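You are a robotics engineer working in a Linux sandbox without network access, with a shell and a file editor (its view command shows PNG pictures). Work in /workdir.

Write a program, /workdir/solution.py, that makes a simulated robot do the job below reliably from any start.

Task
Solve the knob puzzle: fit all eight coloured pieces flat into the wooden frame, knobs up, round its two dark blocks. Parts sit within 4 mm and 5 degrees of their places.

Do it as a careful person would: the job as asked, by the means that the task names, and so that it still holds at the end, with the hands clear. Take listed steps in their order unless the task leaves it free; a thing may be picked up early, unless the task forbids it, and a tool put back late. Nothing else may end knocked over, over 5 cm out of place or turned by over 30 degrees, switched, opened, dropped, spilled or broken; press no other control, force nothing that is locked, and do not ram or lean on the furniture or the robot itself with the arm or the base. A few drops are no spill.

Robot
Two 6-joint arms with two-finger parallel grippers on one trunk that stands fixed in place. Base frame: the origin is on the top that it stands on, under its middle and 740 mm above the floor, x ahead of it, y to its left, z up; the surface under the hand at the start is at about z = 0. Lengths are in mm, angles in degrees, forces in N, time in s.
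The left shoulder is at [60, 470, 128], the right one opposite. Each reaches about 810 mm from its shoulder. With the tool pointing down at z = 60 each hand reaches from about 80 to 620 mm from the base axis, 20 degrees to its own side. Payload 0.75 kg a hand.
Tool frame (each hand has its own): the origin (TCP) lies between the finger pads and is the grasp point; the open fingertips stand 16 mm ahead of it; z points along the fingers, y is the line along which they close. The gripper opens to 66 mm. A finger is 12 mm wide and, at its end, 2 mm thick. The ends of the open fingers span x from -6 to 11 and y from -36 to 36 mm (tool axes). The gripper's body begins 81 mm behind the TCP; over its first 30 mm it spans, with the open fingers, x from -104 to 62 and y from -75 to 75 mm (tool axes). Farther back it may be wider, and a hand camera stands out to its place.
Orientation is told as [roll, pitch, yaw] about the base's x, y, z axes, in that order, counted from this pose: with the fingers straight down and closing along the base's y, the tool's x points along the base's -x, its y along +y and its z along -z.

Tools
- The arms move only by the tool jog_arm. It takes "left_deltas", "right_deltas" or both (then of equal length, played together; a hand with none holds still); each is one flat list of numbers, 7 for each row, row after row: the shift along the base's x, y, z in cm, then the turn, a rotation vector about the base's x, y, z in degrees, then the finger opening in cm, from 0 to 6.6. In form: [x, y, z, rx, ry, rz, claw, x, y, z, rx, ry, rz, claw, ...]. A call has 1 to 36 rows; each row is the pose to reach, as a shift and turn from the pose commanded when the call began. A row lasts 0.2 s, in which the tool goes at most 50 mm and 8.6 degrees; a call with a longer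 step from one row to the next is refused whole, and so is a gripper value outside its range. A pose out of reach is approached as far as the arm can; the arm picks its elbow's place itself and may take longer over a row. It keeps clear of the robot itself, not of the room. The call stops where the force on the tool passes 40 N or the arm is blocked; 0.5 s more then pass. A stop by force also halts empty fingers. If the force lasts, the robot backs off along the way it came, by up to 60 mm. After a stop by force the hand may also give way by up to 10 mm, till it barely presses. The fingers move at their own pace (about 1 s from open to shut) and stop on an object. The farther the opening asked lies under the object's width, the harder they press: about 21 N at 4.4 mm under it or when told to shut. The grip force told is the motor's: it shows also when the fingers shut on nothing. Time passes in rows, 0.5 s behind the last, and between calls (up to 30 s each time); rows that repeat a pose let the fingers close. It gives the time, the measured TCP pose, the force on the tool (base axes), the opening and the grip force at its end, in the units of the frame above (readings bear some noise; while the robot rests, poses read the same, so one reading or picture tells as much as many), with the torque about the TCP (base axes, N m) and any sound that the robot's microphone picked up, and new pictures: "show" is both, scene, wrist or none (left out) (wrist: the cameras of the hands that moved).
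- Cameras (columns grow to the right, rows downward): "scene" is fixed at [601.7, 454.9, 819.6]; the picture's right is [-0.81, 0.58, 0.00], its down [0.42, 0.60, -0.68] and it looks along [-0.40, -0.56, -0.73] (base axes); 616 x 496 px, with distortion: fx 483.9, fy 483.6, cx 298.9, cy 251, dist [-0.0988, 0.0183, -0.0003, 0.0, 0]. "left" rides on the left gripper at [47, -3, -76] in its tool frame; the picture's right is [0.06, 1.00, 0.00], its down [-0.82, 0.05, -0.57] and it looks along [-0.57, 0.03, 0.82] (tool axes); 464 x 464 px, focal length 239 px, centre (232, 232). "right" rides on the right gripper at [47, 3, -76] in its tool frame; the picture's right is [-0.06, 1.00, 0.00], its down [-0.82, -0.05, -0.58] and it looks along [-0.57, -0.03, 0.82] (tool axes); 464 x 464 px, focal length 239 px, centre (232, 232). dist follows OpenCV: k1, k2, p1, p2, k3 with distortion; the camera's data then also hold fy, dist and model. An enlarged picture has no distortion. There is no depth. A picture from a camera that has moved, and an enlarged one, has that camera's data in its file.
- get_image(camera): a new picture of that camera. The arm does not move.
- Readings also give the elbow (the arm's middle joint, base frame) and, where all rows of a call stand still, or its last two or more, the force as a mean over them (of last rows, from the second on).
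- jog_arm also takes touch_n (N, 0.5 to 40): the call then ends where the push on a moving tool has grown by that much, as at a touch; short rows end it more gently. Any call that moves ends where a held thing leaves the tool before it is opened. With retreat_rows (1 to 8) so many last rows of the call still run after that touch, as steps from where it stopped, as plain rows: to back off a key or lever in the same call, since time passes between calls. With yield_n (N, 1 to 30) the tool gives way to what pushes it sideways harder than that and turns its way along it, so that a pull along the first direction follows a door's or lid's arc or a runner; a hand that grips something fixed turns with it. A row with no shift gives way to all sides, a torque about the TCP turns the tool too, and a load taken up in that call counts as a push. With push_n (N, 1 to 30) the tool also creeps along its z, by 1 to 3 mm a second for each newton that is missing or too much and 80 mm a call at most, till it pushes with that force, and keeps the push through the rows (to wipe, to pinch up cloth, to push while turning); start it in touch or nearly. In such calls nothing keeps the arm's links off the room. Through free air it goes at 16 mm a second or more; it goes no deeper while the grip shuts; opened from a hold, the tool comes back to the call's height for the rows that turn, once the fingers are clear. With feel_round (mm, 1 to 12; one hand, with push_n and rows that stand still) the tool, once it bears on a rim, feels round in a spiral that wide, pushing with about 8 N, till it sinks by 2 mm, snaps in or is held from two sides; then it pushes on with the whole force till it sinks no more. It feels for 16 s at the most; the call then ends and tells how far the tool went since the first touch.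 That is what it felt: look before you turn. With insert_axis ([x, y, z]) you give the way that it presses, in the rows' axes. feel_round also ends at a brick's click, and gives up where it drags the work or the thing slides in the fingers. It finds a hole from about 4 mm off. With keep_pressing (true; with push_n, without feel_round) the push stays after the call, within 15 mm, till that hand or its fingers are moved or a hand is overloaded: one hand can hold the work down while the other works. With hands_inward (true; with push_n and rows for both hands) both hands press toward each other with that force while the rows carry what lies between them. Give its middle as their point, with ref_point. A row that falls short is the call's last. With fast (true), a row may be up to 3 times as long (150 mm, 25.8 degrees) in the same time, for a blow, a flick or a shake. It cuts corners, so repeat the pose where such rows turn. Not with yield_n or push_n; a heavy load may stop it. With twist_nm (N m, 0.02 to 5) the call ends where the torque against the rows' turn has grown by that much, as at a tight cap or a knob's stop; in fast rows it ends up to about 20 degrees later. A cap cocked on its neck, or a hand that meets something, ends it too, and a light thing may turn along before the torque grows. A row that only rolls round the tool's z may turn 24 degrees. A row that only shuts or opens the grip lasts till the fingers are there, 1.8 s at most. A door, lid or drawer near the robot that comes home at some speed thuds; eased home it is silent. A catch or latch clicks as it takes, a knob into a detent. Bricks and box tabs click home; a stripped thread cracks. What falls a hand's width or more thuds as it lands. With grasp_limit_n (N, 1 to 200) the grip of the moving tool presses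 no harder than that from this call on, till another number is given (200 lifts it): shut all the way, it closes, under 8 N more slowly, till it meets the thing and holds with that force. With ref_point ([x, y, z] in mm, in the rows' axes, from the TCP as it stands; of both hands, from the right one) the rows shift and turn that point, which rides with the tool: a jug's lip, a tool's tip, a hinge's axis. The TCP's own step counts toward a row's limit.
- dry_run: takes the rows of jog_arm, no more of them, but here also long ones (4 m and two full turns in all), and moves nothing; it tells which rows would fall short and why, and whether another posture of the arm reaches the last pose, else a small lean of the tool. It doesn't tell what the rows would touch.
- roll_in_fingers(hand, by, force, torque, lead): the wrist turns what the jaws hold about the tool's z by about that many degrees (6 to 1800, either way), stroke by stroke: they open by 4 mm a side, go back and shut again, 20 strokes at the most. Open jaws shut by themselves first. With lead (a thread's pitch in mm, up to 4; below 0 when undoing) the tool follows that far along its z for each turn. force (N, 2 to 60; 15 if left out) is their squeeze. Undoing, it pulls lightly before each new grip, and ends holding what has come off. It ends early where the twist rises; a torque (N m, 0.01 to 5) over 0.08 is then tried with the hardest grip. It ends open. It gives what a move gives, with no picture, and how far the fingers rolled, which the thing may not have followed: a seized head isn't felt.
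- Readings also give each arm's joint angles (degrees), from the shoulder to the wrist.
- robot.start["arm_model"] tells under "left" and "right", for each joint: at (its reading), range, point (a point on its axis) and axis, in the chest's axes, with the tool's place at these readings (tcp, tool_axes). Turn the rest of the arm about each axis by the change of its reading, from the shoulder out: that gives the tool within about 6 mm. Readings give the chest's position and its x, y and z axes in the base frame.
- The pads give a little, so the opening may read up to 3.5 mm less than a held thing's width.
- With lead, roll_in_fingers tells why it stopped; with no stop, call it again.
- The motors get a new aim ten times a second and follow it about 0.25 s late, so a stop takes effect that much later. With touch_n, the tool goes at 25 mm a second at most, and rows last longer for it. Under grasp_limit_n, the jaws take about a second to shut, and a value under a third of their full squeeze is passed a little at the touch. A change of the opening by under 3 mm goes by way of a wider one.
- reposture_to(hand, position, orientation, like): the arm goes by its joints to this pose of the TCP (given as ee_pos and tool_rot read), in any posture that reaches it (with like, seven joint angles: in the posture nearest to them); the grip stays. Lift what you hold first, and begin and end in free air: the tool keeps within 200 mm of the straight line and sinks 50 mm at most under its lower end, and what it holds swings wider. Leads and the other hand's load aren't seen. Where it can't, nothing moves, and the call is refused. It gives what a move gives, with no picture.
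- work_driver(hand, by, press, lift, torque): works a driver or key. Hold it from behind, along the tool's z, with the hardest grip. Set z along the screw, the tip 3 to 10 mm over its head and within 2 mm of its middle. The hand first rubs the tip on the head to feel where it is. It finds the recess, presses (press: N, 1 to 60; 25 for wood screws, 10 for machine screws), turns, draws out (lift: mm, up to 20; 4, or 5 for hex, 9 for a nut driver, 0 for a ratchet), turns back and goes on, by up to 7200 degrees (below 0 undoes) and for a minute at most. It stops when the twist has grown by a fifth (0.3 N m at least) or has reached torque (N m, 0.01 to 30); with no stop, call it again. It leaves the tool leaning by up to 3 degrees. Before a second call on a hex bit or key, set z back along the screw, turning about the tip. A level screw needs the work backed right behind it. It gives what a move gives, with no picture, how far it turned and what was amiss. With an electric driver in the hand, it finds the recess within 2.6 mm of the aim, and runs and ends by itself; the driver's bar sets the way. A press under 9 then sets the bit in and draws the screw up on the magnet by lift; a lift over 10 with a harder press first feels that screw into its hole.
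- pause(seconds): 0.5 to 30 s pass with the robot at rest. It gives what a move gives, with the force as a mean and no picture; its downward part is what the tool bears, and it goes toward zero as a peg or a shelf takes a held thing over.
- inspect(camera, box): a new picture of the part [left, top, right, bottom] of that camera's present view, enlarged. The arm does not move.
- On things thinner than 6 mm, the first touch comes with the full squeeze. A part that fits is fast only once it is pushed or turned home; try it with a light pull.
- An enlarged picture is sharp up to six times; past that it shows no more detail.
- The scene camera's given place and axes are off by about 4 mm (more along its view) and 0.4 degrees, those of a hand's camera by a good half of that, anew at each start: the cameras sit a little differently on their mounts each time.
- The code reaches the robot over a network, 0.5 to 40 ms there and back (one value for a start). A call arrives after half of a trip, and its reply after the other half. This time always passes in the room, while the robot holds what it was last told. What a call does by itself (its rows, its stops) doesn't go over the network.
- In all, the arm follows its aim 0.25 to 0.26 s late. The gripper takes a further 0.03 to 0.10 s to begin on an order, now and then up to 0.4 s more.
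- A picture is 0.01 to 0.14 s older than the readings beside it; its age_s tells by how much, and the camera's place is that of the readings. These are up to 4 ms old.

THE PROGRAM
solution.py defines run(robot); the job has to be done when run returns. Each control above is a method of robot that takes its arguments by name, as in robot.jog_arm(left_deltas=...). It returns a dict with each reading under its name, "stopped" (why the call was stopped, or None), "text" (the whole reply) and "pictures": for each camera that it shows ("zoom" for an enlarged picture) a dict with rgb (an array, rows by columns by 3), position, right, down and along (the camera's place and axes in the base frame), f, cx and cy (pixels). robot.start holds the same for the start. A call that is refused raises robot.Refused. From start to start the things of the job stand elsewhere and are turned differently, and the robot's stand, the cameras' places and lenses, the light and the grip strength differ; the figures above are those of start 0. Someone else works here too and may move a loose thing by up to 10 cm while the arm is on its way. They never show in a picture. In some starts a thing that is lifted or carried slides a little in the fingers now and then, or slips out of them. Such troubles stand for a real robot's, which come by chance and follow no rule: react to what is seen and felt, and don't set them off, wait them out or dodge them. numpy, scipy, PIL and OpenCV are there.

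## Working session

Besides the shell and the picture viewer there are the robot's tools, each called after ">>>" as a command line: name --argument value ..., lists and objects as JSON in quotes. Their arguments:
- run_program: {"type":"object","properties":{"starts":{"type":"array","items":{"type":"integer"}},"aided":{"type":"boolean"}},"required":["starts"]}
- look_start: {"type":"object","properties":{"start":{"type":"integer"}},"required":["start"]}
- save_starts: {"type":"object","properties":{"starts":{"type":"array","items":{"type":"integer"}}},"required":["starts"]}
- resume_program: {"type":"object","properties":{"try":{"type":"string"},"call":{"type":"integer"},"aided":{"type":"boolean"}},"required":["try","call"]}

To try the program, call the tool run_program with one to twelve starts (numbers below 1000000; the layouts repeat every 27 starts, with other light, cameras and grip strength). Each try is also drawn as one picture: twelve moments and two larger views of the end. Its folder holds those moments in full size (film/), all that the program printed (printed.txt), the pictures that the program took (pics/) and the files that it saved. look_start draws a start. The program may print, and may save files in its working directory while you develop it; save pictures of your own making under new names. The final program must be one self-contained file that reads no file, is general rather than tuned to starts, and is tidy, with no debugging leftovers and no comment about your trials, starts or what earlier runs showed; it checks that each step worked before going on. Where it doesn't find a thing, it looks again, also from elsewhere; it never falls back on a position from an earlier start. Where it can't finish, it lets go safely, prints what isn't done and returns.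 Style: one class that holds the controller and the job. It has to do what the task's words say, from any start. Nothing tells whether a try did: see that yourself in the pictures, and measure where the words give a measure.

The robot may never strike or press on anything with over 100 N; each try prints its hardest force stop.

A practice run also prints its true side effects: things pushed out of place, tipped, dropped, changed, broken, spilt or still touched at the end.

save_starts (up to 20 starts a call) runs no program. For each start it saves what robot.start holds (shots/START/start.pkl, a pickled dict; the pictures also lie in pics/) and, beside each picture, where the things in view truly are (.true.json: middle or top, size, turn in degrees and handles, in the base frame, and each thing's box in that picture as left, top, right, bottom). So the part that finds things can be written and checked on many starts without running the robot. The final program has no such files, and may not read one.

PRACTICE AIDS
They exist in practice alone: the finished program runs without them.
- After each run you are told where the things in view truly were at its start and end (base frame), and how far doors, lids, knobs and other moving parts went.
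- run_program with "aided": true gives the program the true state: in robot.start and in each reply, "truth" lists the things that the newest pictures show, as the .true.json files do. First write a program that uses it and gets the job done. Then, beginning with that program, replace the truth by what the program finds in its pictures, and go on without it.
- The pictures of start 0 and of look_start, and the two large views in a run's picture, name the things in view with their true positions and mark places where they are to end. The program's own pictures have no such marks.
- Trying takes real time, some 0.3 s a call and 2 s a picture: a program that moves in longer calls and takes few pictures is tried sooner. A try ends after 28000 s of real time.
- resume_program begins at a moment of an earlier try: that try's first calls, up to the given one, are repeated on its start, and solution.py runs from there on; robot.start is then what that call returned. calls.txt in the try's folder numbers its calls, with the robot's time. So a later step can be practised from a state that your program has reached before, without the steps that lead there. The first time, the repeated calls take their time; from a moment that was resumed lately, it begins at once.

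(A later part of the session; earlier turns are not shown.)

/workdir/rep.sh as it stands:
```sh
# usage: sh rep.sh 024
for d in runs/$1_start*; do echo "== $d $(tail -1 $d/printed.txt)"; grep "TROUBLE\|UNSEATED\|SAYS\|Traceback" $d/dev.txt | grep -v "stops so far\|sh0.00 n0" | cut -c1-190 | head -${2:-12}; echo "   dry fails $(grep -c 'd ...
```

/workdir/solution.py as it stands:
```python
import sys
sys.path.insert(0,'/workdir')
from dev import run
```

>>> run_program --starts '[216,217,218,219,220,221,222,223,224,225,226,227]' --aided true

```text
start 216: the program ran to its end; ended at 877 s after 637 calls; force stops 0; side effects: none; picture: runs/029_start216/film.png
truly, at the start (base frame, mm): wooden puzzle frame middle [273.0, -183.0, 9.0], turned 104.0 degrees; red puzzle piece middle [471.0, 20.0, 16.0], turned -92.0 degrees; blue puzzle piece middle [495.0, -422.0, 16.0], turned -67.0 degrees; yellow puzzle piece middle [368.0, -401.0, 16.0], turned -13.0 degrees; green puzzle piece middle [232.0, 118.0, 16.0], turned -21.0 degrees; orange puzzle piece middle [106.0, -352.0, 16.0], turned 16.0 degrees; pink puzzle piece middle [556.0, -97.0, 16.0], turned 57.0 degrees; purple puzzle piece middle [530.0, -284.0, 16.0], turned 131.0 degrees; white puzzle piece middle [248.0, -2.0, 16.0], turned 16.0 degrees; brown capacitor middle [361.0, 211.0, 29.0], turned -90.0 degrees; green terminal block middle [413.0, 213.0, 20.0], turned -90.0 degrees; yellow fuse middle [361.0, 247.0, 19.0], turned -90.0 degrees; green terminal block middle [413.0, 255.0, 20.0], turned -90.0 degrees; pink parts holder middle [385.0, 255.0, 8.0], turned -90.0 degrees; blue fuse middle [361.0, 275.0, 19.0], turned -90.0 degrees; red fuse middle [361.0, 303.0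, 19.0], turned -90.0 degrees
truly, at the end (base frame, mm): wooden puzzle frame middle [273.0, -183.0, 9.0], turned 104.0 degrees; red puzzle piece middle [303.0, -133.0, 26.0], turned 104.0 degrees; blue puzzle piece middle [252.0, -177.0, 26.0], turned 105.0 degrees; yellow puzzle piece middle [232.0, -141.0, 26.0], turned 104.0 degrees; green puzzle piece middle [320.0, -201.0, 26.0], turned 104.0 degrees; orange puzzle piece middle [249.0, -209.0, 26.0], turned 104.0 degrees; pink puzzle piece middle [274.0, -141.0, 26.0], turned 103.0 degrees; purple puzzle piece middle [266.0, -236.0, 26.0], turned 104.0 degrees; white puzzle piece middle [288.0, -198.0, 26.0], turned 104.0 degrees; red fuse middle [361.0, 303.0, 19.0], turned -90.0 degrees; blue fuse middle [361.0, 275.0, 19.0], turned -90.0 degrees; yellow fuse middle [361.0, 247.0, 19.0], turned -90.0 degrees; green terminal block middle [413.0, 297.0, 20.0], turned -90.0 degrees; brown capacitor middle [361.0, 211.0, 29.0], turned -90.0 degrees; pink parts holder middle [385.0, 255.0, 8.0], turned -90.0 degrees; green terminal block middle [413.0, 255.0, 20.0], turned -90.0 degrees
Looking again, since the orange piece is not seen upright in the fingers.
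Looking again, since the right arm was stopped: stopped in row 16 (right hand): the held thing left the tool; the commanded pose is now the measured one.
All eight pieces are seated.
seated 8 calls 637

start 217: the program ran to its end; ended at 822 s after 602 calls; force stops 0; side effects: none; picture: runs/029_start217/film.png
truly, at the start (base frame, mm): wooden puzzle frame middle [191.0, -211.0, 9.0], turned 90.0 degrees; red puzzle piece middle [475.0, -17.0, 16.0], turned 68.0 degrees; blue puzzle piece middle [421.0, -450.0, 16.0], turned 63.0 degrees; yellow puzzle piece middle [516.0, -262.0, 16.0], turned -87.0 degrees; green puzzle piece middle [403.0, -113.0, 16.0], turned 1.0 degrees; orange puzzle piece middle [339.0, -243.0, 16.0], turned 158.0 degrees; pink puzzle piece middle [546.0, -138.0, 16.0], turned 108.0 degrees; purple puzzle piece middle [242.0, -506.0, 16.0], turned -26.0 degrees; white puzzle piece middle [251.0, 107.0, 16.0], turned -164.0 degrees; control board leaflet middle [614.0, 490.0, 133.0], turned -90.0 degrees; red fuse middle [361.0, 303.0, 19.0], turned -90.0 degrees; green terminal block middle [413.0, 297.0, 20.0], turned -90.0 degrees; purple stepper driver middle [415.0, 649.0, 12.0], turned -180.0 degrees; blue fuse middle [361.0, 275.0, 19.0], turned -90.0 degrees; green terminal block middle [413.0, 255.0, 20.0], turned -90.0 degrees; black relay middle [335.0, 680.0, 18.0], turned -96.0 degrees
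truly, at the end (base frame, mm): wooden puzzle frame middle [191.0, -210.0, 9.0], turned 90.0 degrees; red puzzle piece middle [232.0, -169.0, 26.0], turned 90.0 degrees; blue puzzle piece middle [171.0, -200.0, 26.0], turned 90.0 degrees; yellow puzzle piece middle [162.0, -159.0, 26.0], turned 90.0 degrees; green puzzle piece middle [231.0, -240.0, 26.0], turned 90.0 degrees; orange puzzle piece middle [162.0, -229.0, 26.0], turned 90.0 degrees; pink puzzle piece middle [202.0, -170.0, 26.0], turned 90.0 degrees; purple puzzle piece middle [172.0, -260.0, 26.0], turned 89.0 degrees; white puzzle piece middle [202.0, -230.0, 26.0], turned 90.0 degrees; red fuse middle [361.0, 303.0, 19.0], turned -90.0 degrees; blue fuse middle [361.0, 275.0, 19.0], turned -90.0 degrees; yellow fuse middle [361.0, 247.0, 19.0], turned -90.0 degrees; green terminal block middle [413.0, 297.0, 20.0], turned -90.0 degrees; brown capacitor middle [361.0, 211.0, 29.0], turned -90.0 degrees; pink parts holder middle [385.0, 255.0, 8.0], turned -90.0 degrees; green terminal block middle [413.0, 255.0, 20.0], turned -90.0 degrees
Looking again, since the yellow piece was lost from sight.
All eight pieces are seated.
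seated 8 calls 602

start 218: the program ran to its end; ended at 690 s after 555 calls; force stops 0; side effects: none; picture: runs/029_start218/film.png
truly, at the start (base frame, mm): wooden puzzle frame middle [346.0, -352.0, 9.0], turned 102.0 degrees; red puzzle piece middle [192.0, -328.0, 16.0], turned 140.0 degrees; blue puzzle piece middle [493.0, -186.0, 16.0], turned -24.0 degrees; yellow puzzle piece middle [585.0, -407.0, 16.0], turned -108.0 degrees; green puzzle piece middle [143.0, 0.0, 16.0], turned 67.0 degrees; orange puzzle piece middle [413.0, -84.0, 16.0], turned 119.0 degrees; pink puzzle piece middle [244.0, -184.0, 16.0], turned -12.0 degrees; purple puzzle piece middle [184.0, -581.0, 16.0], turned -65.0 degrees; white puzzle piece middle [290.0, -11.0, 16.0], turned -117.0 degrees; brown capacitor middle [361.0, 111.0, 29.0], turned -90.0 degrees; yellow fuse middle [361.0, 147.0, 19.0], turned -90.0 degrees; green terminal block middle [413.0, 113.0, 20.0], turned -90.0 degrees; blue fuse middle [361.0, 175.0, 19.0], turned -90.0 degrees; pink parts holder middle [385.0, 155.0, 8.0], turned -90.0 degrees; green terminal block middle [413.0, 155.0, 20.0], turned -90.0 degrees; red fuse middle [361.0, 203.0, 19.0], turned -90.0 degrees
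truly, at the end (base frame, mm): wooden puzzle frame middle [346.0, -352.0, 9.0], turned 102.0 degrees; red puzzle piece middle [377.0, -304.0, 26.0], turned 102.0 degrees; blue puzzle piece middle [324.0, -346.0, 26.0], turned 102.0 degrees; yellow puzzle piece middle [306.0, -309.0, 26.0], turned 102.0 degrees; green puzzle piece middle [392.0, -372.0, 26.0], turned 102.0 degrees; orange puzzle piece middle [321.0, -377.0, 26.0], turned 101.0 degrees; pink puzzle piece middle [347.0, -310.0, 26.0], turned 102.0 degrees; purple puzzle piece middle [336.0, -404.0, 26.0], turned 102.0 degrees; white puzzle piece middle [360.0, -369.0, 26.0], turned 102.0 degrees; red fuse middle [361.0, 203.0, 19.0], turned -90.0 degrees; blue fuse middle [361.0, 175.0, 19.0], turned -90.0 degrees; yellow fuse middle [361.0, 147.0, 19.0], turned -90.0 degrees; pink parts holder middle [385.0, 155.0, 8.0], turned -90.0 degrees; green terminal block middle [413.0, 155.0, 20.0], turned -90.0 degrees; brown capacitor middle [361.0, 111.0, 29.0], turned -90.0 degrees; green terminal block middle [413.0, 113.0, 20.0], turned -90.0 degrees
Looking again, since the pink piece was lost from sight.
All eight pieces are seated.
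seated 8 calls 555

start 219: the program ran to its end; ended at 782 s after 567 calls; force stops 0; side effects: none; picture: runs/029_start219/film.png
truly, at the start (base frame, mm): wooden puzzle frame middle [365.0, -190.0, 9.0], turned -90.0 degrees; red puzzle piece middle [409.0, 98.0, 16.0], turned 55.0 degrees; blue puzzle piece middle [507.0, -351.0, 16.0], turned 158.0 degrees; yellow puzzle piece middle [370.0, -355.0, 16.0], turned 42.0 degrees; green puzzle piece middle [412.0, -21.0, 16.0], turned -178.0 degrees; orange puzzle piece middle [270.0, -359.0, 16.0], turned -165.0 degrees; pink puzzle piece middle [557.0, -161.0, 16.0], turned 19.0 degrees; purple puzzle piece middle [243.0, -506.0, 16.0], turned -61.0 degrees; white puzzle piece middle [265.0, 79.0, 16.0], turned 123.0 degrees; brown capacitor middle [361.0, 211.0, 29.0], turned -90.0 degrees; green terminal block middle [413.0, 213.0, 20.0], turned -90.0 degrees; yellow fuse middle [361.0, 247.0, 19.0], turned -90.0 degrees; blue fuse middle [361.0, 275.0, 19.0], turned -90.0 degrees; pink parts holder middle [385.0, 255.0, 8.0], turned -90.0 degrees; red fuse middle [361.0, 303.0, 19.0], turned -90.0 degrees
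truly, at the end (base frame, mm): wooden puzzle frame middle [366.0, -190.0, 9.0], turned -90.0 degrees; red puzzle piece middle [326.0, -229.0, 26.0], turned -91.0 degrees; blue puzzle piece middle [386.0, -199.0, 26.0], turned -90.0 degrees; yellow puzzle piece middle [396.0, -239.0, 26.0], turned -90.0 degrees; green puzzle piece middle [326.0, -159.0, 26.0], turned -90.0 degrees; orange puzzle piece middle [396.0, -169.0, 26.0], turned -90.0 degrees; pink puzzle piece middle [357.0, -229.0, 26.0], turned -90.0 degrees; purple puzzle piece middle [386.0, -139.0, 26.0], turned -90.0 degrees; white puzzle piece middle [356.0, -169.0, 26.0], turned -90.0 degrees; red fuse middle [361.0, 303.0, 19.0], turned -90.0 degrees; yellow fuse middle [361.0, 247.0, 19.0], turned -90.0 degrees; brown capacitor middle [361.0, 211.0, 29.0], turned -90.0 degrees; pink parts holder middle [385.0, 255.0, 8.0], turned -90.0 degrees; green terminal block middle [413.0, 213.0, 20.0], turned -90.0 degrees
All eight pieces are seated.
seated 8 calls 567

start 220: the program ran to its end; ended at 776 s after 601 calls; force stops 0; side effects: none; picture: runs/029_start220/film.png
truly, at the start (base frame, mm): wooden puzzle frame middle [325.0, -179.0, 9.0], turned 92.0 degrees; red puzzle piece middle [350.0, 118.0, 16.0], turned 84.0 degrees; blue puzzle piece middle [386.0, -350.0, 16.0], turned 176.0 degrees; yellow puzzle piece middle [325.0, -25.0, 16.0], turned -55.0 degrees; green puzzle piece middle [184.0, -276.0, 16.0], turned 65.0 degrees; orange puzzle piece middle [515.0, -293.0, 16.0], turned 161.0 degrees; pink puzzle piece middle [505.0, -81.0, 16.0], turned -30.0 degrees; purple puzzle piece middle [318.0, -380.0, 16.0], turned -173.0 degrees; white puzzle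 piece middle [111.0, 41.0, 16.0], turned 138.0 degrees; control board leaflet middle [614.0, 490.0, 133.0], turned -90.0 degrees; red fuse middle [361.0, 303.0, 19.0], turned -90.0 degrees; green terminal block middle [413.0, 297.0, 20.0], turned -90.0 degrees; purple stepper driver middle [415.0, 649.0, 12.0], turned -180.0 degrees; blue fuse middle [361.0, 275.0, 19.0], turned -90.0 degrees; green terminal block middle [413.0, 255.0, 20.0], turned -90.0 degrees; black relay middle [335.0, 680.0, 18.0], turned -96.0 degrees
truly, at the end (base frame, mm): wooden puzzle frame middle [325.0, -179.0, 9.0], turned 92.0 degrees; red puzzle piece middle [364.0, -137.0, 26.0], turned 93.0 degrees; blue puzzle piece middle [305.0, -169.0, 26.0], turned 92.0 degrees; yellow puzzle piece middle [293.0, -130.0, 26.0], turned 92.0 degrees; green puzzle piece middle [366.0, -207.0, 26.0], turned 92.0 degrees; orange puzzle piece middle [296.0, -199.0, 26.0], turned 93.0 degrees; pink puzzle piece middle [334.0, -138.0, 26.0], turned 92.0 degrees; purple puzzle piece middle [307.0, -230.0, 26.0], turned 93.0 degrees; white puzzle piece middle [336.0, -199.0, 26.0], turned 92.0 degrees; blue fuse middle [361.0, 275.0, 19.0], turned -90.0 degrees; yellow fuse middle [361.0, 247.0, 19.0], turned -90.0 degrees; brown capacitor middle [361.0, 211.0, 29.0], turned -90.0 degrees; pink parts holder middle [385.0, 255.0, 8.0], turned -90.0 degrees; green terminal block middle [413.0, 255.0, 20.0], turned -90.0 degrees; green terminal block middle [413.0, 213.0, 20.0], turned -90.0 degrees; control board leaflet middle [614.0, 490.0, 133.0], turned -90.0 degrees
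All eight pieces are seated.
seated 8 calls 601

start 221: the program ran to its end; ended at 946 s after 697 calls; force stops 0; side effects: none; picture: runs/029_start221/film.png
truly, at the start (base frame, mm): wooden puzzle frame middle [292.0, -188.0, 9.0], turned 5.0 degrees; red puzzle piece middle [390.0, 23.0, 16.0], turned -15.0 degrees; blue puzzle piece middle [485.0, -346.0, 16.0], turned -6.0 degrees; yellow puzzle piece middle [424.0, -454.0, 16.0], turned -152.0 degrees; green puzzle piece middle [223.0, 147.0, 16.0], turned 135.0 degrees; orange puzzle piece middle [131.0, -330.0, 16.0], turned 1.0 degrees; pink puzzle piece middle [506.0, -43.0, 16.0], turned -177.0 degrees; purple puzzle piece middle [241.0, -360.0, 16.0], turned -97.0 degrees; white puzzle piece middle [197.0, 32.0, 16.0], turned 99.0 degrees; brown capacitor middle [311.0, 211.0, 29.0], turned -90.0 degrees; green terminal block middle [363.0, 213.0, 20.0], turned -90.0 degrees; yellow fuse middle [311.0, 247.0, 19.0], turned -90.0 degrees; green terminal block middle [363.0, 255.0, 20.0], turned -90.0 degrees; pink parts holder middle [335.0, 255.0, 8.0], turned -90.0 degrees; blue fuse middle [311.0, 275.0, 19.0], turned -90.0 degrees; red fuse middle [311.0, 303.0, 19.0], turned -90.0 degrees
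truly, at the end (base frame, mm): wooden puzzle frame middle [293.0, -188.0, 9.0], turned 6.0 degrees; red puzzle piece middle [337.0, -223.0, 26.0], turned 6.0 degrees; blue puzzle piece middle [301.0, -166.0, 26.0], turned 5.0 degrees; yellow puzzle piece middle [340.0, -152.0, 26.0], turned 5.0 degrees; green puzzle piece middle [267.0, -230.0, 26.0], turned 7.0 degrees; orange puzzle piece middle [271.0, -159.0, 26.0], turned 6.0 degrees; pink puzzle piece middle [333.0, -193.0, 26.0], turned 5.0 degrees; purple puzzle piece middle [241.0, -172.0, 26.0], turned 6.0 degrees; white puzzle piece middle [274.0, -199.0, 26.0], turned 6.0 degrees; red fuse middle [311.0, 303.0, 19.0], turned -90.0 degrees; blue fuse middle [311.0, 275.0, 19.0], turned -90.0 degrees; green terminal block middle [363.0, 297.0, 20.0], turned -90.0 degrees; yellow fuse middle [311.0, 247.0, 19.0], turned -90.0 degrees; brown capacitor middle [311.0, 211.0, 29.0], turned -90.0 degrees; green terminal block middle [363.0, 255.0, 20.0], turned -90.0 degrees; pink parts holder middle [335.0, 255.0, 8.0], turned -90.0 degrees
Looking again, since the purple piece was lost from sight.
Looking again, since the purple piece is not seen upright in the fingers.
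All eight pieces are seated.
seated 8 calls 697

start 222: the program ran to its end; ended at 748 s after 553 calls; force stops 0; side effects: none; picture: runs/029_start222/film.png
truly, at the start (base frame, mm): wooden puzzle frame middle [365.0, -190.0, 9.0], turned -90.0 degrees; red puzzle piece middle [584.0, 56.0, 16.0], turned -84.0 degrees; blue puzzle piece middle [431.0, -508.0, 16.0], turned -157.0 degrees; yellow puzzle piece middle [267.0, -514.0, 16.0], turned 8.0 degrees; green puzzle piece middle [350.0, 7.0, 16.0], turned 25.0 degrees; orange puzzle piece middle [551.0, -190.0, 16.0], turned -77.0 degrees; pink puzzle piece middle [153.0, 76.0, 16.0], turned -118.0 degrees; purple puzzle piece middle [382.0, -371.0, 16.0], turned -73.0 degrees; white puzzle piece middle [578.0, -95.0, 16.0], turned 99.0 degrees; brown capacitor middle [361.0, 211.0, 29.0], turned -90.0 degrees; green terminal block middle [413.0, 213.0, 20.0], turned -90.0 degrees; yellow fuse middle [361.0, 247.0, 19.0], turned -90.0 degrees; pink parts holder middle [385.0, 255.0, 8.0], turned -90.0 degrees; green terminal block middle [413.0, 255.0, 20.0], turned -90.0 degrees; blue fuse middle [361.0, 275.0, 19.0], turned -90.0 degrees; red fuse middle [361.0, 303.0, 19.0], turned -90.0 degrees
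truly, at the end (base frame, mm): wooden puzzle frame middle [365.0, -190.0, 9.0], turned -90.0 degrees; red puzzle piece middle [326.0, -230.0, 26.0], turned -90.0 degrees; blue puzzle piece middle [386.0, -199.0, 26.0], turned -90.0 degrees; yellow puzzle piece middle [396.0, -239.0, 26.0], turned -90.0 degrees; green puzzle piece middle [326.0, -159.0, 26.0], turned -90.0 degrees; orange puzzle piece middle [396.0, -169.0, 26.0], turned -90.0 degrees; pink puzzle piece middle [356.0, -229.0, 26.0], turned -90.0 degrees; purple puzzle piece middle [386.0, -139.0, 26.0], turned -90.0 degrees; white puzzle piece middle [356.0, -169.0, 26.0], turned -90.0 degrees; red fuse middle [361.0, 303.0, 19.0], turned -90.0 degrees; blue fuse middle [361.0, 275.0, 19.0], turned -90.0 degrees; yellow fuse middle [361.0, 247.0, 19.0], turned -90.0 degrees; green terminal block middle [413.0, 297.0, 20.0], turned -90.0 degrees; brown capacitor middle [361.0, 211.0, 29.0], turned -90.0 degrees; pink parts holder middle [385.0, 255.0, 8.0], turned -90.0 degrees; green terminal block middle [413.0, 255.0, 20.0], turned -90.0 degrees
All eight pieces are seated.
seated 8 calls 553

start 223: the program ran to its end; ended at 869 s after 643 calls; force stops 0; side effects: none; picture: runs/029_start223/film.png
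truly, at the start (base frame, mm): wooden puzzle frame middle [387.0, -154.0, 9.0], turned 11.0 degrees; red puzzle piece middle [165.0, -44.0, 16.0], turned 63.0 degrees; blue puzzle piece middle [277.0, -343.0, 16.0], turned 140.0 degrees; yellow puzzle piece middle [542.0, -299.0, 16.0], turned 153.0 degrees; green puzzle piece middle [300.0, 5.0, 16.0], turned -87.0 degrees; orange puzzle piece middle [211.0, -179.0, 16.0], turned 150.0 degrees; pink puzzle piece middle [389.0, 62.0, 16.0], turned 79.0 degrees; purple puzzle piece middle [112.0, -311.0, 16.0], turned 49.0 degrees; white puzzle piece middle [535.0, 46.0, 16.0], turned -161.0 degrees; brown capacitor middle [361.0, 211.0, 29.0], turned -90.0 degrees; green terminal block middle [413.0, 213.0, 20.0], turned -90.0 degrees; yellow fuse middle [361.0, 247.0, 19.0], turned -90.0 degrees; green terminal block middle [413.0, 255.0, 20.0], turned -90.0 degrees; pink parts holder middle [385.0, 255.0, 8.0], turned -90.0 degrees; blue fuse middle [361.0, 275.0, 19.0], turned -90.0 degrees; red fuse middle [361.0, 303.0, 19.0], turned -90.0 degrees
truly, at the end (base frame, mm): wooden puzzle frame middle [387.0, -153.0, 9.0], turned 11.0 degrees; red puzzle piece middle [435.0, -185.0, 26.0], turned 11.0 degrees; blue puzzle piece middle [394.0, -131.0, 26.0], turned 11.0 degrees; yellow puzzle piece middle [431.0, -114.0, 26.0], turned 11.0 degrees; green puzzle piece middle [366.0, -198.0, 26.0], turned 11.0 degrees; orange puzzle piece middle [363.0, -128.0, 26.0], turned 11.0 degrees; pink puzzle piece middle [429.0, -155.0, 26.0], turned 12.0 degrees; purple puzzle piece middle [334.0, -144.0, 26.0], turned 11.0 degrees; white puzzle piece middle [370.0, -167.0, 26.0], turned 11.0 degrees; red fuse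 middle [361.0, 303.0, 19.0], turned -90.0 degrees; blue fuse middle [361.0, 275.0, 19.0], turned -90.0 degrees; yellow fuse middle [361.0, 247.0, 19.0], turned -90.0 degrees; green terminal block middle [413.0, 297.0, 20.0], turned -90.0 degrees; brown capacitor middle [361.0, 211.0, 29.0], turned -90.0 degrees; pink parts holder middle [385.0, 255.0, 8.0], turned -90.0 degrees; green terminal block middle [413.0, 255.0, 20.0], turned -90.0 degrees
Looking again, since the orange piece was lost from sight.
All eight pieces are seated.
seated 8 calls 643

start 224: the program ran to its end; ended at 957 s after 680 calls; force stops 0; side effects: none; picture: runs/029_start224/film.png
truly, at the start (base frame, mm): wooden puzzle frame middle [353.0, -144.0, 9.0], turned -100.0 degrees; red puzzle piece middle [159.0, -192.0, 16.0], turned -115.0 degrees; blue puzzle piece middle [269.0, -484.0, 16.0], turned 14.0 degrees; yellow puzzle piece middle [509.0, -478.0, 16.0], turned -165.0 degrees; green puzzle piece middle [145.0, 80.0, 16.0], turned 125.0 degrees; orange puzzle piece middle [187.0, -278.0, 16.0], turned 14.0 degrees; pink puzzle piece middle [547.0, 36.0, 16.0], turned 5.0 degrees; purple puzzle piece middle [392.0, -324.0, 16.0], turned 48.0 degrees; white puzzle piece middle [494.0, -171.0, 16.0], turned -78.0 degrees; brown capacitor middle [361.0, 211.0, 29.0], turned -90.0 degrees; green terminal block middle [413.0, 213.0, 20.0], turned -90.0 degrees; yellow fuse middle [361.0, 247.0, 19.0], turned -90.0 degrees; pink parts holder middle [385.0, 255.0, 8.0], turned -90.0 degrees; green terminal block middle [413.0, 255.0, 20.0], turned -90.0 degrees; blue fuse middle [361.0, 275.0, 19.0], turned -90.0 degrees; red fuse middle [361.0,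 303.0, 19.0], turned -90.0 degrees
truly, at the end (base frame, mm): wooden puzzle frame middle [353.0, -144.0, 9.0], turned -100.0 degrees; red puzzle piece middle [306.0, -176.0, 26.0], turned -100.0 degrees; blue puzzle piece middle [371.0, -157.0, 26.0], turned -101.0 degrees; yellow puzzle piece middle [374.0, -198.0, 26.0], turned -100.0 degrees; green puzzle piece middle [319.0, -107.0, 26.0], turned -99.0 degrees; orange puzzle piece middle [386.0, -129.0, 26.0], turned -100.0 degrees; pink puzzle piece middle [336.0, -181.0, 26.0], turned -101.0 degrees; purple puzzle piece middle [381.0, -97.0, 26.0], turned -100.0 degrees; white puzzle piece middle [346.0, -122.0, 26.0], turned -100.0 degrees; red fuse middle [361.0, 303.0, 19.0], turned -90.0 degrees; blue fuse middle [361.0, 275.0, 19.0], turned -90.0 degrees; yellow fuse middle [361.0, 247.0, 19.0], turned -90.0 degrees; green terminal block middle [413.0, 297.0, 20.0], turned -90.0 degrees; brown capacitor middle [361.0, 211.0, 29.0], turned -90.0 degrees; pink parts holder middle [385.0, 255.0, 8.0], turned -90.0 degrees; green terminal block middle [413.0, 255.0, 20.0], turned -90.0 degrees
Looking again, since the purple piece does not go in.
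All eight pieces are seated.
seated 8 calls 680

start 225: the program ran to its end; ended at 680 s after 531 calls; force stops 0; side effects: none; picture: runs/029_start225/film.png
truly, at the start (base frame, mm): wooden puzzle frame middle [391.0, -332.0, 9.0], turned -91.0 degrees; red puzzle piece middle [374.0, -83.0, 16.0], turned -14.0 degrees; blue puzzle piece middle [44.0, -253.0, 16.0], turned -42.0 degrees; yellow puzzle piece middle [274.0, -79.0, 16.0], turned 162.0 degrees; green puzzle piece middle [188.0, 86.0, 16.0], turned -23.0 degrees; orange puzzle piece middle [214.0, -175.0, 16.0], turned -119.0 degrees; pink puzzle piece middle [307.0, 125.0, 16.0], turned -142.0 degrees; purple puzzle piece middle [434.0, -532.0, 16.0], turned 127.0 degrees; white puzzle piece middle [453.0, 12.0, 16.0], turned 135.0 degrees; brown capacitor middle [311.0, 211.0, 29.0], turned -90.0 degrees; green terminal block middle [363.0, 213.0, 20.0], turned -90.0 degrees; yellow fuse middle [311.0, 247.0, 19.0], turned -90.0 degrees; green terminal block middle [363.0, 255.0, 20.0], turned -90.0 degrees; pink parts holder middle [335.0, 255.0, 8.0], turned -90.0 degrees; blue fuse middle [311.0, 275.0, 19.0], turned -90.0 degrees; red fuse middle [311.0, 303.0, 19.0], turned -90.0 degrees
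truly, at the end (base frame, mm): wooden puzzle frame middle [392.0, -332.0, 9.0], turned -92.0 degrees; red puzzle piece middle [351.0, -371.0, 26.0], turned -92.0 degrees; blue puzzle piece middle [413.0, -342.0, 26.0], turned -92.0 degrees; yellow puzzle piece middle [421.0, -383.0, 26.0], turned -92.0 degrees; green puzzle piece middle [354.0, -301.0, 26.0], turned -92.0 degrees; orange puzzle piece middle [423.0, -313.0, 26.0], turned -92.0 degrees; pink puzzle piece middle [382.0, -371.0, 26.0], turned -91.0 degrees; purple puzzle piece middle [414.0, -282.0, 26.0], turned -92.0 degrees; white puzzle piece middle [384.0, -311.0, 26.0], turned -92.0 degrees; red fuse middle [311.0, 303.0, 19.0], turned -90.0 degrees; blue fuse middle [311.0, 275.0, 19.0], turned -90.0 degrees; green terminal block middle [363.0, 297.0, 20.0], turned -90.0 degrees; yellow fuse middle [311.0, 247.0, 19.0], turned -90.0 degrees; brown capacitor middle [311.0, 211.0, 29.0], turned -90.0 degrees; green terminal block middle [363.0, 255.0, 20.0], turned -90.0 degrees; pink parts holder middle [335.0, 255.0, 8.0], turned -90.0 degrees
All eight pieces are seated.
seated 8 calls 531

start 226: the program ran to its end; ended at 1230 s after 883 calls; force stops 0; side effects: none; picture: runs/029_start226/film.png
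truly, at the start (base frame, mm): wooden puzzle frame middle [521.0, -178.0, 9.0], turned 77.0 degrees; red puzzle piece middle [241.0, 1.0, 16.0], turned -40.0 degrees; blue puzzle piece middle [571.0, -353.0, 16.0], turned -83.0 degrees; yellow puzzle piece middle [297.0, -437.0, 16.0], turned 80.0 degrees; green puzzle piece middle [223.0, -174.0, 16.0], turned 46.0 degrees; orange puzzle piece middle [318.0, -282.0, 16.0], turned 100.0 degrees; pink puzzle piece middle [321.0, -115.0, 16.0], turned 33.0 degrees; purple puzzle piece middle [215.0, -372.0, 16.0], turned 86.0 degrees; white puzzle piece middle [512.0, 48.0, 16.0], turned 143.0 degrees; brown capacitor middle [361.0, 211.0, 29.0], turned -90.0 degrees; green terminal block middle [413.0, 213.0, 20.0], turned -90.0 degrees; yellow fuse middle [361.0, 247.0, 19.0], turned -90.0 degrees; pink parts holder middle [385.0, 255.0, 8.0], turned -90.0 degrees; blue fuse middle [361.0, 275.0, 19.0], turned -90.0 degrees; green terminal block middle [413.0, 255.0, 20.0], turned -90.0 degrees; green terminal block middle [413.0, 297.0, 20.0], turned -90.0 degrees
truly, at the end (base frame, mm): wooden puzzle frame middle [521.0, -177.0, 9.0], turned 77.0 degrees; red puzzle piece middle [570.0, -147.0, 26.0], turned 77.0 degrees; blue puzzle piece middle [504.0, -162.0, 26.0], turned 76.0 degrees; yellow puzzle piece middle [505.0, -121.0, 26.0], turned 77.0 degrees; green puzzle piece middle [554.0, -215.0, 26.0], turned 77.0 degrees; orange puzzle piece middle [488.0, -189.0, 26.0], turned 77.0 degrees; pink puzzle piece middle [541.0, -140.0, 26.0], turned 76.0 degrees; purple puzzle piece middle [490.0, -221.0, 26.0], turned 76.0 degrees; white puzzle piece middle [527.0, -199.0, 26.0], turned 77.0 degrees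; blue fuse middle [361.0, 275.0, 19.0], turned -90.0 degrees; yellow fuse middle [361.0, 247.0, 19.0], turned -90.0 degrees; green terminal block middle [413.0, 297.0, 20.0], turned -90.0 degrees; brown capacitor middle [361.0, 211.0, 29.0], turned -90.0 degrees; pink parts holder middle [385.0, 255.0, 8.0], turned -90.0 degrees; green terminal block middle [413.0, 255.0, 20.0], turned -90.0 degrees; green terminal block middle [413.0, 213.0, 20.0], turned -90.0 degrees
Looking again, since the blue piece does not go in.
Looking again, since the frame is not where it was.
Looking again, since the white piece does not go in.
All eight pieces are seated.
seated 8 calls 883

start 227: the program ran to its end; ended at 873 s after 642 calls; force stops 0; side effects: none; picture: runs/029_start227/film.png
truly, at the start (base frame, mm): wooden puzzle frame middle [533.0, -235.0, 9.0], turned 93.0 degrees; red puzzle piece middle [497.0, 4.0, 16.0], turned 131.0 degrees; blue puzzle piece middle [471.0, -435.0, 16.0], turned -168.0 degrees; yellow puzzle piece middle [293.0, -40.0, 16.0], turned 178.0 degrees; green puzzle piece middle [607.0, 18.0, 16.0], turned -173.0 degrees; orange puzzle piece middle [240.0, -314.0, 16.0], turned 108.0 degrees; pink puzzle piece middle [116.0, 6.0, 16.0], turned 5.0 degrees; purple puzzle piece middle [371.0, -235.0, 16.0], turned -27.0 degrees; white puzzle piece middle [412.0, 118.0, 16.0], turned -57.0 degrees; brown capacitor middle [361.0, 211.0, 29.0], turned -90.0 degrees; green terminal block middle [413.0, 213.0, 20.0], turned -90.0 degrees; yellow fuse middle [361.0, 247.0, 19.0], turned -90.0 degrees; green terminal block middle [413.0, 255.0, 20.0], turned -90.0 degrees; pink parts holder middle [385.0, 255.0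, 8.0], turned -90.0 degrees; blue fuse middle [361.0, 275.0, 19.0], turned -90.0 degrees; red fuse middle [361.0, 303.0, 19.0], turned -90.0 degrees
truly, at the end (base frame, mm): wooden puzzle frame middle [533.0, -235.0, 9.0], turned 93.0 degrees; red puzzle piece middle [572.0, -193.0, 26.0], turned 93.0 degrees; blue puzzle piece middle [512.0, -226.0, 26.0], turned 93.0 degrees; yellow puzzle piece middle [500.0, -187.0, 26.0], turned 93.0 degrees; green puzzle piece middle [575.0, -263.0, 26.0], turned 93.0 degrees; orange puzzle piece middle [504.0, -256.0, 26.0], turned 92.0 degrees; pink puzzle piece middle [541.0, -195.0, 26.0], turned 92.0 degrees; purple puzzle piece middle [516.0, -286.0, 26.0], turned 93.0 degrees; white puzzle piece middle [544.0, -254.0, 26.0], turned 93.0 degrees; red fuse middle [361.0, 303.0, 19.0], turned -90.0 degrees; blue fuse middle [361.0, 275.0, 19.0], turned -90.0 degrees; yellow fuse middle [361.0, 247.0, 19.0], turned -90.0 degrees; green terminal block middle [413.0, 297.0, 20.0], turned -90.0 degrees; brown capacitor middle [361.0, 211.0, 29.0], turned -90.0 degrees; pink parts holder middle [385.0, 255.0, 8.0], turned -90.0 degrees; green terminal block middle [413.0, 255.0, 20.0], turned -90.0 degrees
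Looking again, since the pink piece was lost from sight.
All eight pieces are seated.
seated 8 calls 642
```

```bash
cd /workdir; cp main.py solution.py; cat seg.sh; sh rep.sh 029 6 | cut -c1-150 | grep -v "dry fails 0, lowers 8, spots 0"
```

```text
# usage: sh seg.sh 026_start23 from to
grep -v "stops so far\|fit frame_view\|   seat \|locate right frame\|dry:" runs/$1/dev.txt | awk -v a=$2 -v b=$3 '$1>=a && $1<=b' | cut -c1-${4:-175}
== runs/029_start216 seated 8 calls 637
 173 TROUBLE RuntimeError('the orange piece is not seen upright in the fingers')
 302 SAYS stopped in row 16 (right hand): the held thing left the tool; the commanded pose is now the measured one
 302 TROUBLE RuntimeError('the right arm was stopped: stopped in row 16 (right hand): the held thing left the tool; the commanded pose is now the meas
   dry fails 0, lowers 9, spots 1
== runs/029_start217 seated 8 calls 602
  54 TROUBLE RuntimeError('the yellow piece was lost from sight')
== runs/029_start218 seated 8 calls 555
 110 TROUBLE RuntimeError('the pink piece was lost from sight')
   dry fails 0, lowers 9, spots 0
== runs/029_start219 seated 8 calls 567
   dry fails 0, lowers 10, spots 1
== runs/029_start220 seated 8 calls 601
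   dry fails 0, lowers 11, spots 0
== runs/029_start221 seated 8 calls 697
 257 TROUBLE RuntimeError('the purple piece was lost from sight')
 597 TROUBLE RuntimeError('the purple piece is not seen upright in the fingers')
   dry fails 0, lowers 12, spots 1
== runs/029_start222 seated 8 calls 553
   dry fails 0, lowers 9, spots 1
== runs/029_start223 seated 8 calls 643
 259 TROUBLE RuntimeError('the orange piece was lost from sight')
   dry fails 0, lowers 13, spots 1
== runs/029_start224 seated 8 calls 680
 334 TROUBLE RuntimeError('the purple piece does not go in')
   dry fails 2, lowers 13, spots 2
== runs/029_start225 seated 8 calls 531
== runs/029_start226 seated 8 calls 883
 293 TROUBLE RuntimeError('the blue piece does not go in')
 598 TROUBLE RuntimeError('the frame is not where it was')
 768 TROUBLE RuntimeError('the white piece does not go in')
   dry fails 0, lowers 23, spots 3
== runs/029_start227 seated 8 calls 642
  40 TROUBLE RuntimeError('the pink piece was lost from sight')
   dry fails 0, lowers 11, spots 2
```

```bash
cd /workdir && grep -n "PLAN orange" -A32 runs/029_start216/dev.txt | cut -d- -f2- | grep -v "seat \|locate scene\|fit frame_view" | cut -c1-200 | head -36
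```

```text
62: 151 PLAN orange right 60 lean 29 True 5.7 cpu3
 156   locate right orange [90.1 -325.5 -3.9 y15.6 t3.8] sh1.00 n96 sc91 TRUE[ 100.5 -332.8   16. ] z0 t0
 160     pick orange [91.1 -325.7 -3.0 y15.5 t0.6] sh0.95 n78 sc70 near 1.00 t0.8 TRUE[ 100.5 -332.8   16. ] z0 t0
 163     pick orange [90.8 -325.2 -1.1 y15.5 t0.3] sh1.00 n76 sc74 near 1.00 t0.5 TRUE[ 100.5 -332.8   16. ] z0 t0
 167     check_grip orange [91.0 -325.3 -0.9 y15.3 t0.3] sh1.00 n58 sc56 near 1.01 t1.4 TRUE[ 100.5 -332.8   16. ] z0 t0
 173     check_grip orange [219.3 -210.2 51.7 y98.2 t10.9] sh0.90 n44 sc35 FREE 7.60 t10.9 TRUE[ 232.1 -214.1   96. ] z39 t19
 173 TROUBLE RuntimeError('the orange piece is not seen upright in the fingers')
 184 SPOT [348.5 -392.5 0.0 y-68.0 t0.0] cpu5
 194   LOWER orange (0.6 1.9 13.6 F1) (0.2 1.4 10.8 F1) (0.5 3.2 8.7 F1) (0.2 1.6 5.0 F0) (0.5 1.5 2.2 F2) (0.7 1.4 1.2 F3) (0.8 2.1 1.1 F8)
 214   locate right frame [270.4 -176.2 3.1 y104.2 t0.3] sh1.00 n462 sc446 TRUE[ 273. -183.  104.] z0 t0
 220   locate right frame [268.4 -176.3 3.3 y104.3 t0.1] sh1.00 n457 sc441 TRUE[ 273. -183.  104.] z0 t0
 222 OVERVIEW [268.8 -176.8 3.5 y104.3 t0.0] [-2.   2.1  0. ] -2.8 [ 49.6   4.9 -78.9] {0: 750, 1: 594} seated 2 bias [-0.03, 0.23, -0.07, 0.01, 0.05, 0.0] drag [ 0.3 -0.2  0.2 -0.2  0.2  0.3]
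 224 PLAN purple right 252 lean 0 True 0.8 cpu3
 229   locate right purple [528.9 -296.1 0.4 y131.6 t0.1] sh1.00 n89 sc80 TRUE[ 529.  -298.1  131. ] z0 t0
 233     pick purple [528.8 -296.8 2.7 y131.1 t0.1] sh0.99 n76 sc64 near 0.93 t6.2 TRUE[ 529.  -298.1  131. ] z0 t0
-
219: 516 PLAN orange right 108 lean 0 True 0.7 cpu7
 521   locate right orange [349.8 -392.5 1.7 y-71.9 t0.1] sh1.00 n89 sc84 TRUE[ 350.  -395.8  -72. ] z0 t0
 525     pick orange [349.8 -393.2 2.4 y-72.2 t0.2] sh1.00 n81 sc77 near 1.01 t1.0 TRUE[ 350.  -395.8  -72. ] z0 t0
 528     pick orange [349.9 -393.3 2.5 y-72.2 t0.2] sh1.00 n73 sc70 near 1.00 t0.9 TRUE[ 350.  -395.8  -72. ] z0 t0
 532     check_grip orange [350.4 -394.0 2.8 y-72.8 t0.3] sh1.00 n64 sc61 near 1.01 t0.8 TRUE[ 350.  -395.8  -72. ] z0 t1
 539     check_grip orange [227.4 -208.3 59.8 y104.3 t0.2] sh0.95 n61 sc56 near 1.07 t1.2 TRUE[ 231.6 -214.8  104. ] z56 t1
 539     fit sight [269.4 -175.9 2.9 y103.7 t0.1] sh0.99 n384 sc357 [0.08, 0.1, 0.15]
 542     check_grip orange [225.3 -207.0 53.0 y103.8 t0.2] sh0.97 n62 sc57 near 1.01 t1.4 TRUE[ 229.6 -213.8  104. ] z50 t0
 542     fit sight [269.4 -176.3 2.7 y103.7 t0.1] sh0.99 n377 sc343 [0.08, 0.09, 0.14]
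 545     check_grip orange [225.8 -207.3 32.4 y103.6 t0.1] sh1.00 n64 sc61 near 0.95 t0.7 TRUE[ 229.6 -213.8  104. ] z29 t0
 545     fit sight [269.5 -176.5 2.7 y103.5 t0.1] sh0.93 n315 sc274 [0.08, 0.08, 0.13]
 545   SIGHT [0.2 -0.3 19.8 y0.1 t0.1] aside 0.4 up 19.8 TRUE[ 229.6 -213.8  104. ] z29 t0
 547     settle 0.5 1 [-0.3  0.4 -0.5 -0.1  0.1 -0.1]
 553   LOWER orange (0.2 0.2 11.2 F-1) (-0.7 0.5 8.2 F-1) (0.1 -0.0 5.5 F-2) (0.7 0.5 4.1 F-1) (-0.1 0.5 1.4 F-0) (0.6 -1.1 -0.0 F0)
 555     check_grip orange [226.7 -206.9 13.6 y103.6 t1.3] sh1.00 n65 sc63 FREE 1.57 t1.3 TRUE[ 230.6 -213.8  104. ] z10 t0
 555     fit sight [269.8 -176.2 2.7 y103.5 t0.1] sh0.88 n258 sc198 [0.09, 0.09, 0.16]
 555   SIGHT [0.1 -0.9 0.9 y0.1 t1.3] aside 0.9 up 1.4 TRUE[ 230.6 -213.8  104. ] z10 t0
 564   locate right frame [268.8 -175.7 2.6 y104.4 t0.2] sh1.00 n802 sc744 TRUE[ 273. -183.  104.] z0 t0
 570   locate right frame [269.8 -176.6 2.7 y104.3 t0.2] sh0.96 n805 sc718 TRUE[ 273. -183.  104.] z0 t0
 572 OVERVIEW [269.8 -176.9 2.8 y104.2 t0.0] [-1.8  1.9  0. ] -2.8 [ 49.7   4.9 -78.8] {0: 750, 1: 594} seated 7 bias [-0.05, -0.14, 0.11, 0.1, 0.02, -0.01] drag [0.2 0.  0.5 0.5 0.4 0.3]
```

```bash
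cd /workdir && sh seg.sh 029_start216 280 325 165; echo; sh seg.sh 029_start224 295 336 215 | grep -v "fit sight\|pick "
```

```text
 281 PLAN white right 156 lean 0 True 0.7 cpu5
 287   locate right white [224.1 -0.6 3.5 y16.5 t0.0] sh0.98 n88 sc80 TRUE[228.8  -7.5  16. ] z0 t0
 291     pick white [224.3 -0.8 3.9 y16.3 t0.1] sh0.94 n78 sc71 near 1.01 t0.4 TRUE[228.8  -7.5  16. ] z0 t0
 294     pick white [224.2 -0.7 3.8 y16.5 t0.1] sh0.95 n73 sc66 near 1.01 t0.9 TRUE[228.8  -7.5  16. ] z0 t0
 298     check_grip white [224.2 -0.0 4.0 y16.1 t0.1] sh1.00 n68 sc66 near 0.96 t0.4 TRUE[228.8  -6.5  16. ] z0 t0
 302 SAYS stopped in row 16 (right hand): the held thing left the tool; the commanded pose is now the measured one
 302 TROUBLE RuntimeError('the right arm was stopped: stopped in row 16 (right hand): the held thing left the tool; the commanded pose is now the measured one')
 311   locate scene frame [272.8 -179.4 3.8 y104.5 t0.9] sh0.81 n459 sc338 TRUE[ 273. -183.  104.] z0 t0
 312   locate scene red [464.6 27.9 0.5 y-91.4 t0.4] sh0.93 n71 sc61 TRUE[461.   20.3 -92. ] z0 t0
 313   locate scene pink [560.3 -90.5 0.1 y57.2 t0.2] sh0.88 n60 sc51 TRUE[556. -97.  57.] z0 t0
 314   locate scene orange [353.0 -392.2 0.0 y-71.6 t0.2] sh0.99 n82 sc78 TRUE[ 350.  -395.8  -72. ] z0 t0
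 315   locate scene white [203.9 8.2 -0.3 y-6.9 t0.2] sh0.78 n67 sc51 TRUE[201.1   1.4  -7. ] z0 t0
 316   locate scene green [239.4 112.5 0.2 y-20.7 t0.2] sh0.76 n68 sc48 TRUE[237.8 105.1 -21. ] z0 t0

 295     check_grip purple [392.4 -89.0 57.3 y-100.4 t0.3] sh1.00 n60 sc57 near 1.01 t1.0 TRUE[ 391.6  -87.9 -100. ] z58 t0
 298     check_grip purple [393.1 -91.2 48.8 y-100.0 t0.3] sh0.98 n59 sc55 near 0.99 t0.8 TRUE[ 392.6  -90.9 -100. ] z49 t0
 302     check_grip purple [394.0 -91.3 29.2 y-100.0 t0.3] sh1.00 n60 sc58 near 1.01 t0.6 TRUE[ 392.6  -89.9 -100. ] z30 t0
 302   SIGHT [0.1 0.1 19.9 y-0.1 t0.3] aside 0.2 up 20.1 TRUE[ 392.6  -89.9 -100. ] z30 t0
 303     settle 0.5 0 [-0.2 -0.3  0.1 -0.1 -0.   0. ]
 308   LOWER purple (-0.7 -0.8 11.0 F-0) (0.2 -0.3 10.1 F-0) (-0.7 -0.6 6.7 F-0) (-0.2 0.3 7.0 F-0) (-0.9 1.0 6.0 F5)
 310     check_grip purple [395.0 -90.4 14.6 y-100.0 t0.2] sh1.00 n63 sc58 near 1.07 t0.7 TRUE[ 393.6  -88.9 -100. ] z16 t0
 310   SIGHT [-0.9 0.7 5.2 y-0.2 t0.3] aside 1.2 up 5.3 TRUE[ 393.6  -88.9 -100. ] z16 t0
 313     check_grip purple [393.9 -90.1 31.1 y-99.8 t0.3] sh1.00 n61 sc59 near 0.99 t0.7 TRUE[ 392.6  -88.9 -100. ] z32 t0
 313   SIGHT [-1.0 -0.3 21.5 y0.1 t0.4] aside 1.1 up 21.7 TRUE[ 392.6  -88.9 -100. ] z32 t0
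 315     settle 0.5 1 [ 0.4  0.3  0.4  0.1 -0.   0.1]
 320   LOWER purple (-0.6 -0.5 12.9 F-1) (-0.5 0.6 10.3 F-1) (-0.2 0.3 9.8 F-0) (-1.1 0.5 6.2 F1) (-0.0 0.1 5.5 F1)
 322     check_grip purple [394.1 -90.9 14.5 y-100.0 t0.3] sh1.00 n63 sc59 near 1.07 t1.6 TRUE[ 392.6  -89.9 -100. ] z16 t0
 322   SIGHT [-0.2 -0.2 5.2 y-0.2 t0.3] aside 0.4 up 5.3 TRUE[ 392.6  -89.9 -100. ] z16 t0
 325     check_grip purple [393.8 -90.9 28.4 y-99.8 t0.4] sh1.00 n61 sc58 near 0.99 t0.9 TRUE[ 392.6  -89.9 -100. ] z29 t0
 325   SIGHT [0.1 -0.1 19.1 y0.1 t0.5] aside 0.2 up 19.3 TRUE[ 392.6  -89.9 -100. ] z29 t0
 326     settle 0.5 0 [ 0.2 -0.4  0.8 -0.1  0.1 -0. ]
 331   LOWER purple (-0.1 0.4 13.7 F-1) (0.3 0.3 12.1 F0) (-0.3 0.4 7.6 F0) (0.6 -0.3 7.3 F-1) (-0.6 0.5 5.9 F1)
 333     check_grip purple [394.6 -90.3 14.6 y-99.8 t0.1] sh1.00 n63 sc59 near 1.06 t0.9 TRUE[ 393.6  -88.9 -100. ] z16 t0
 333   SIGHT [-1.0 0.3 5.2 y-0.0 t0.1] aside 1.0 up 5.2 TRUE[ 393.6  -88.9 -100. ] z16 t0
 334 TROUBLE RuntimeError('the purple piece does not go in')
```

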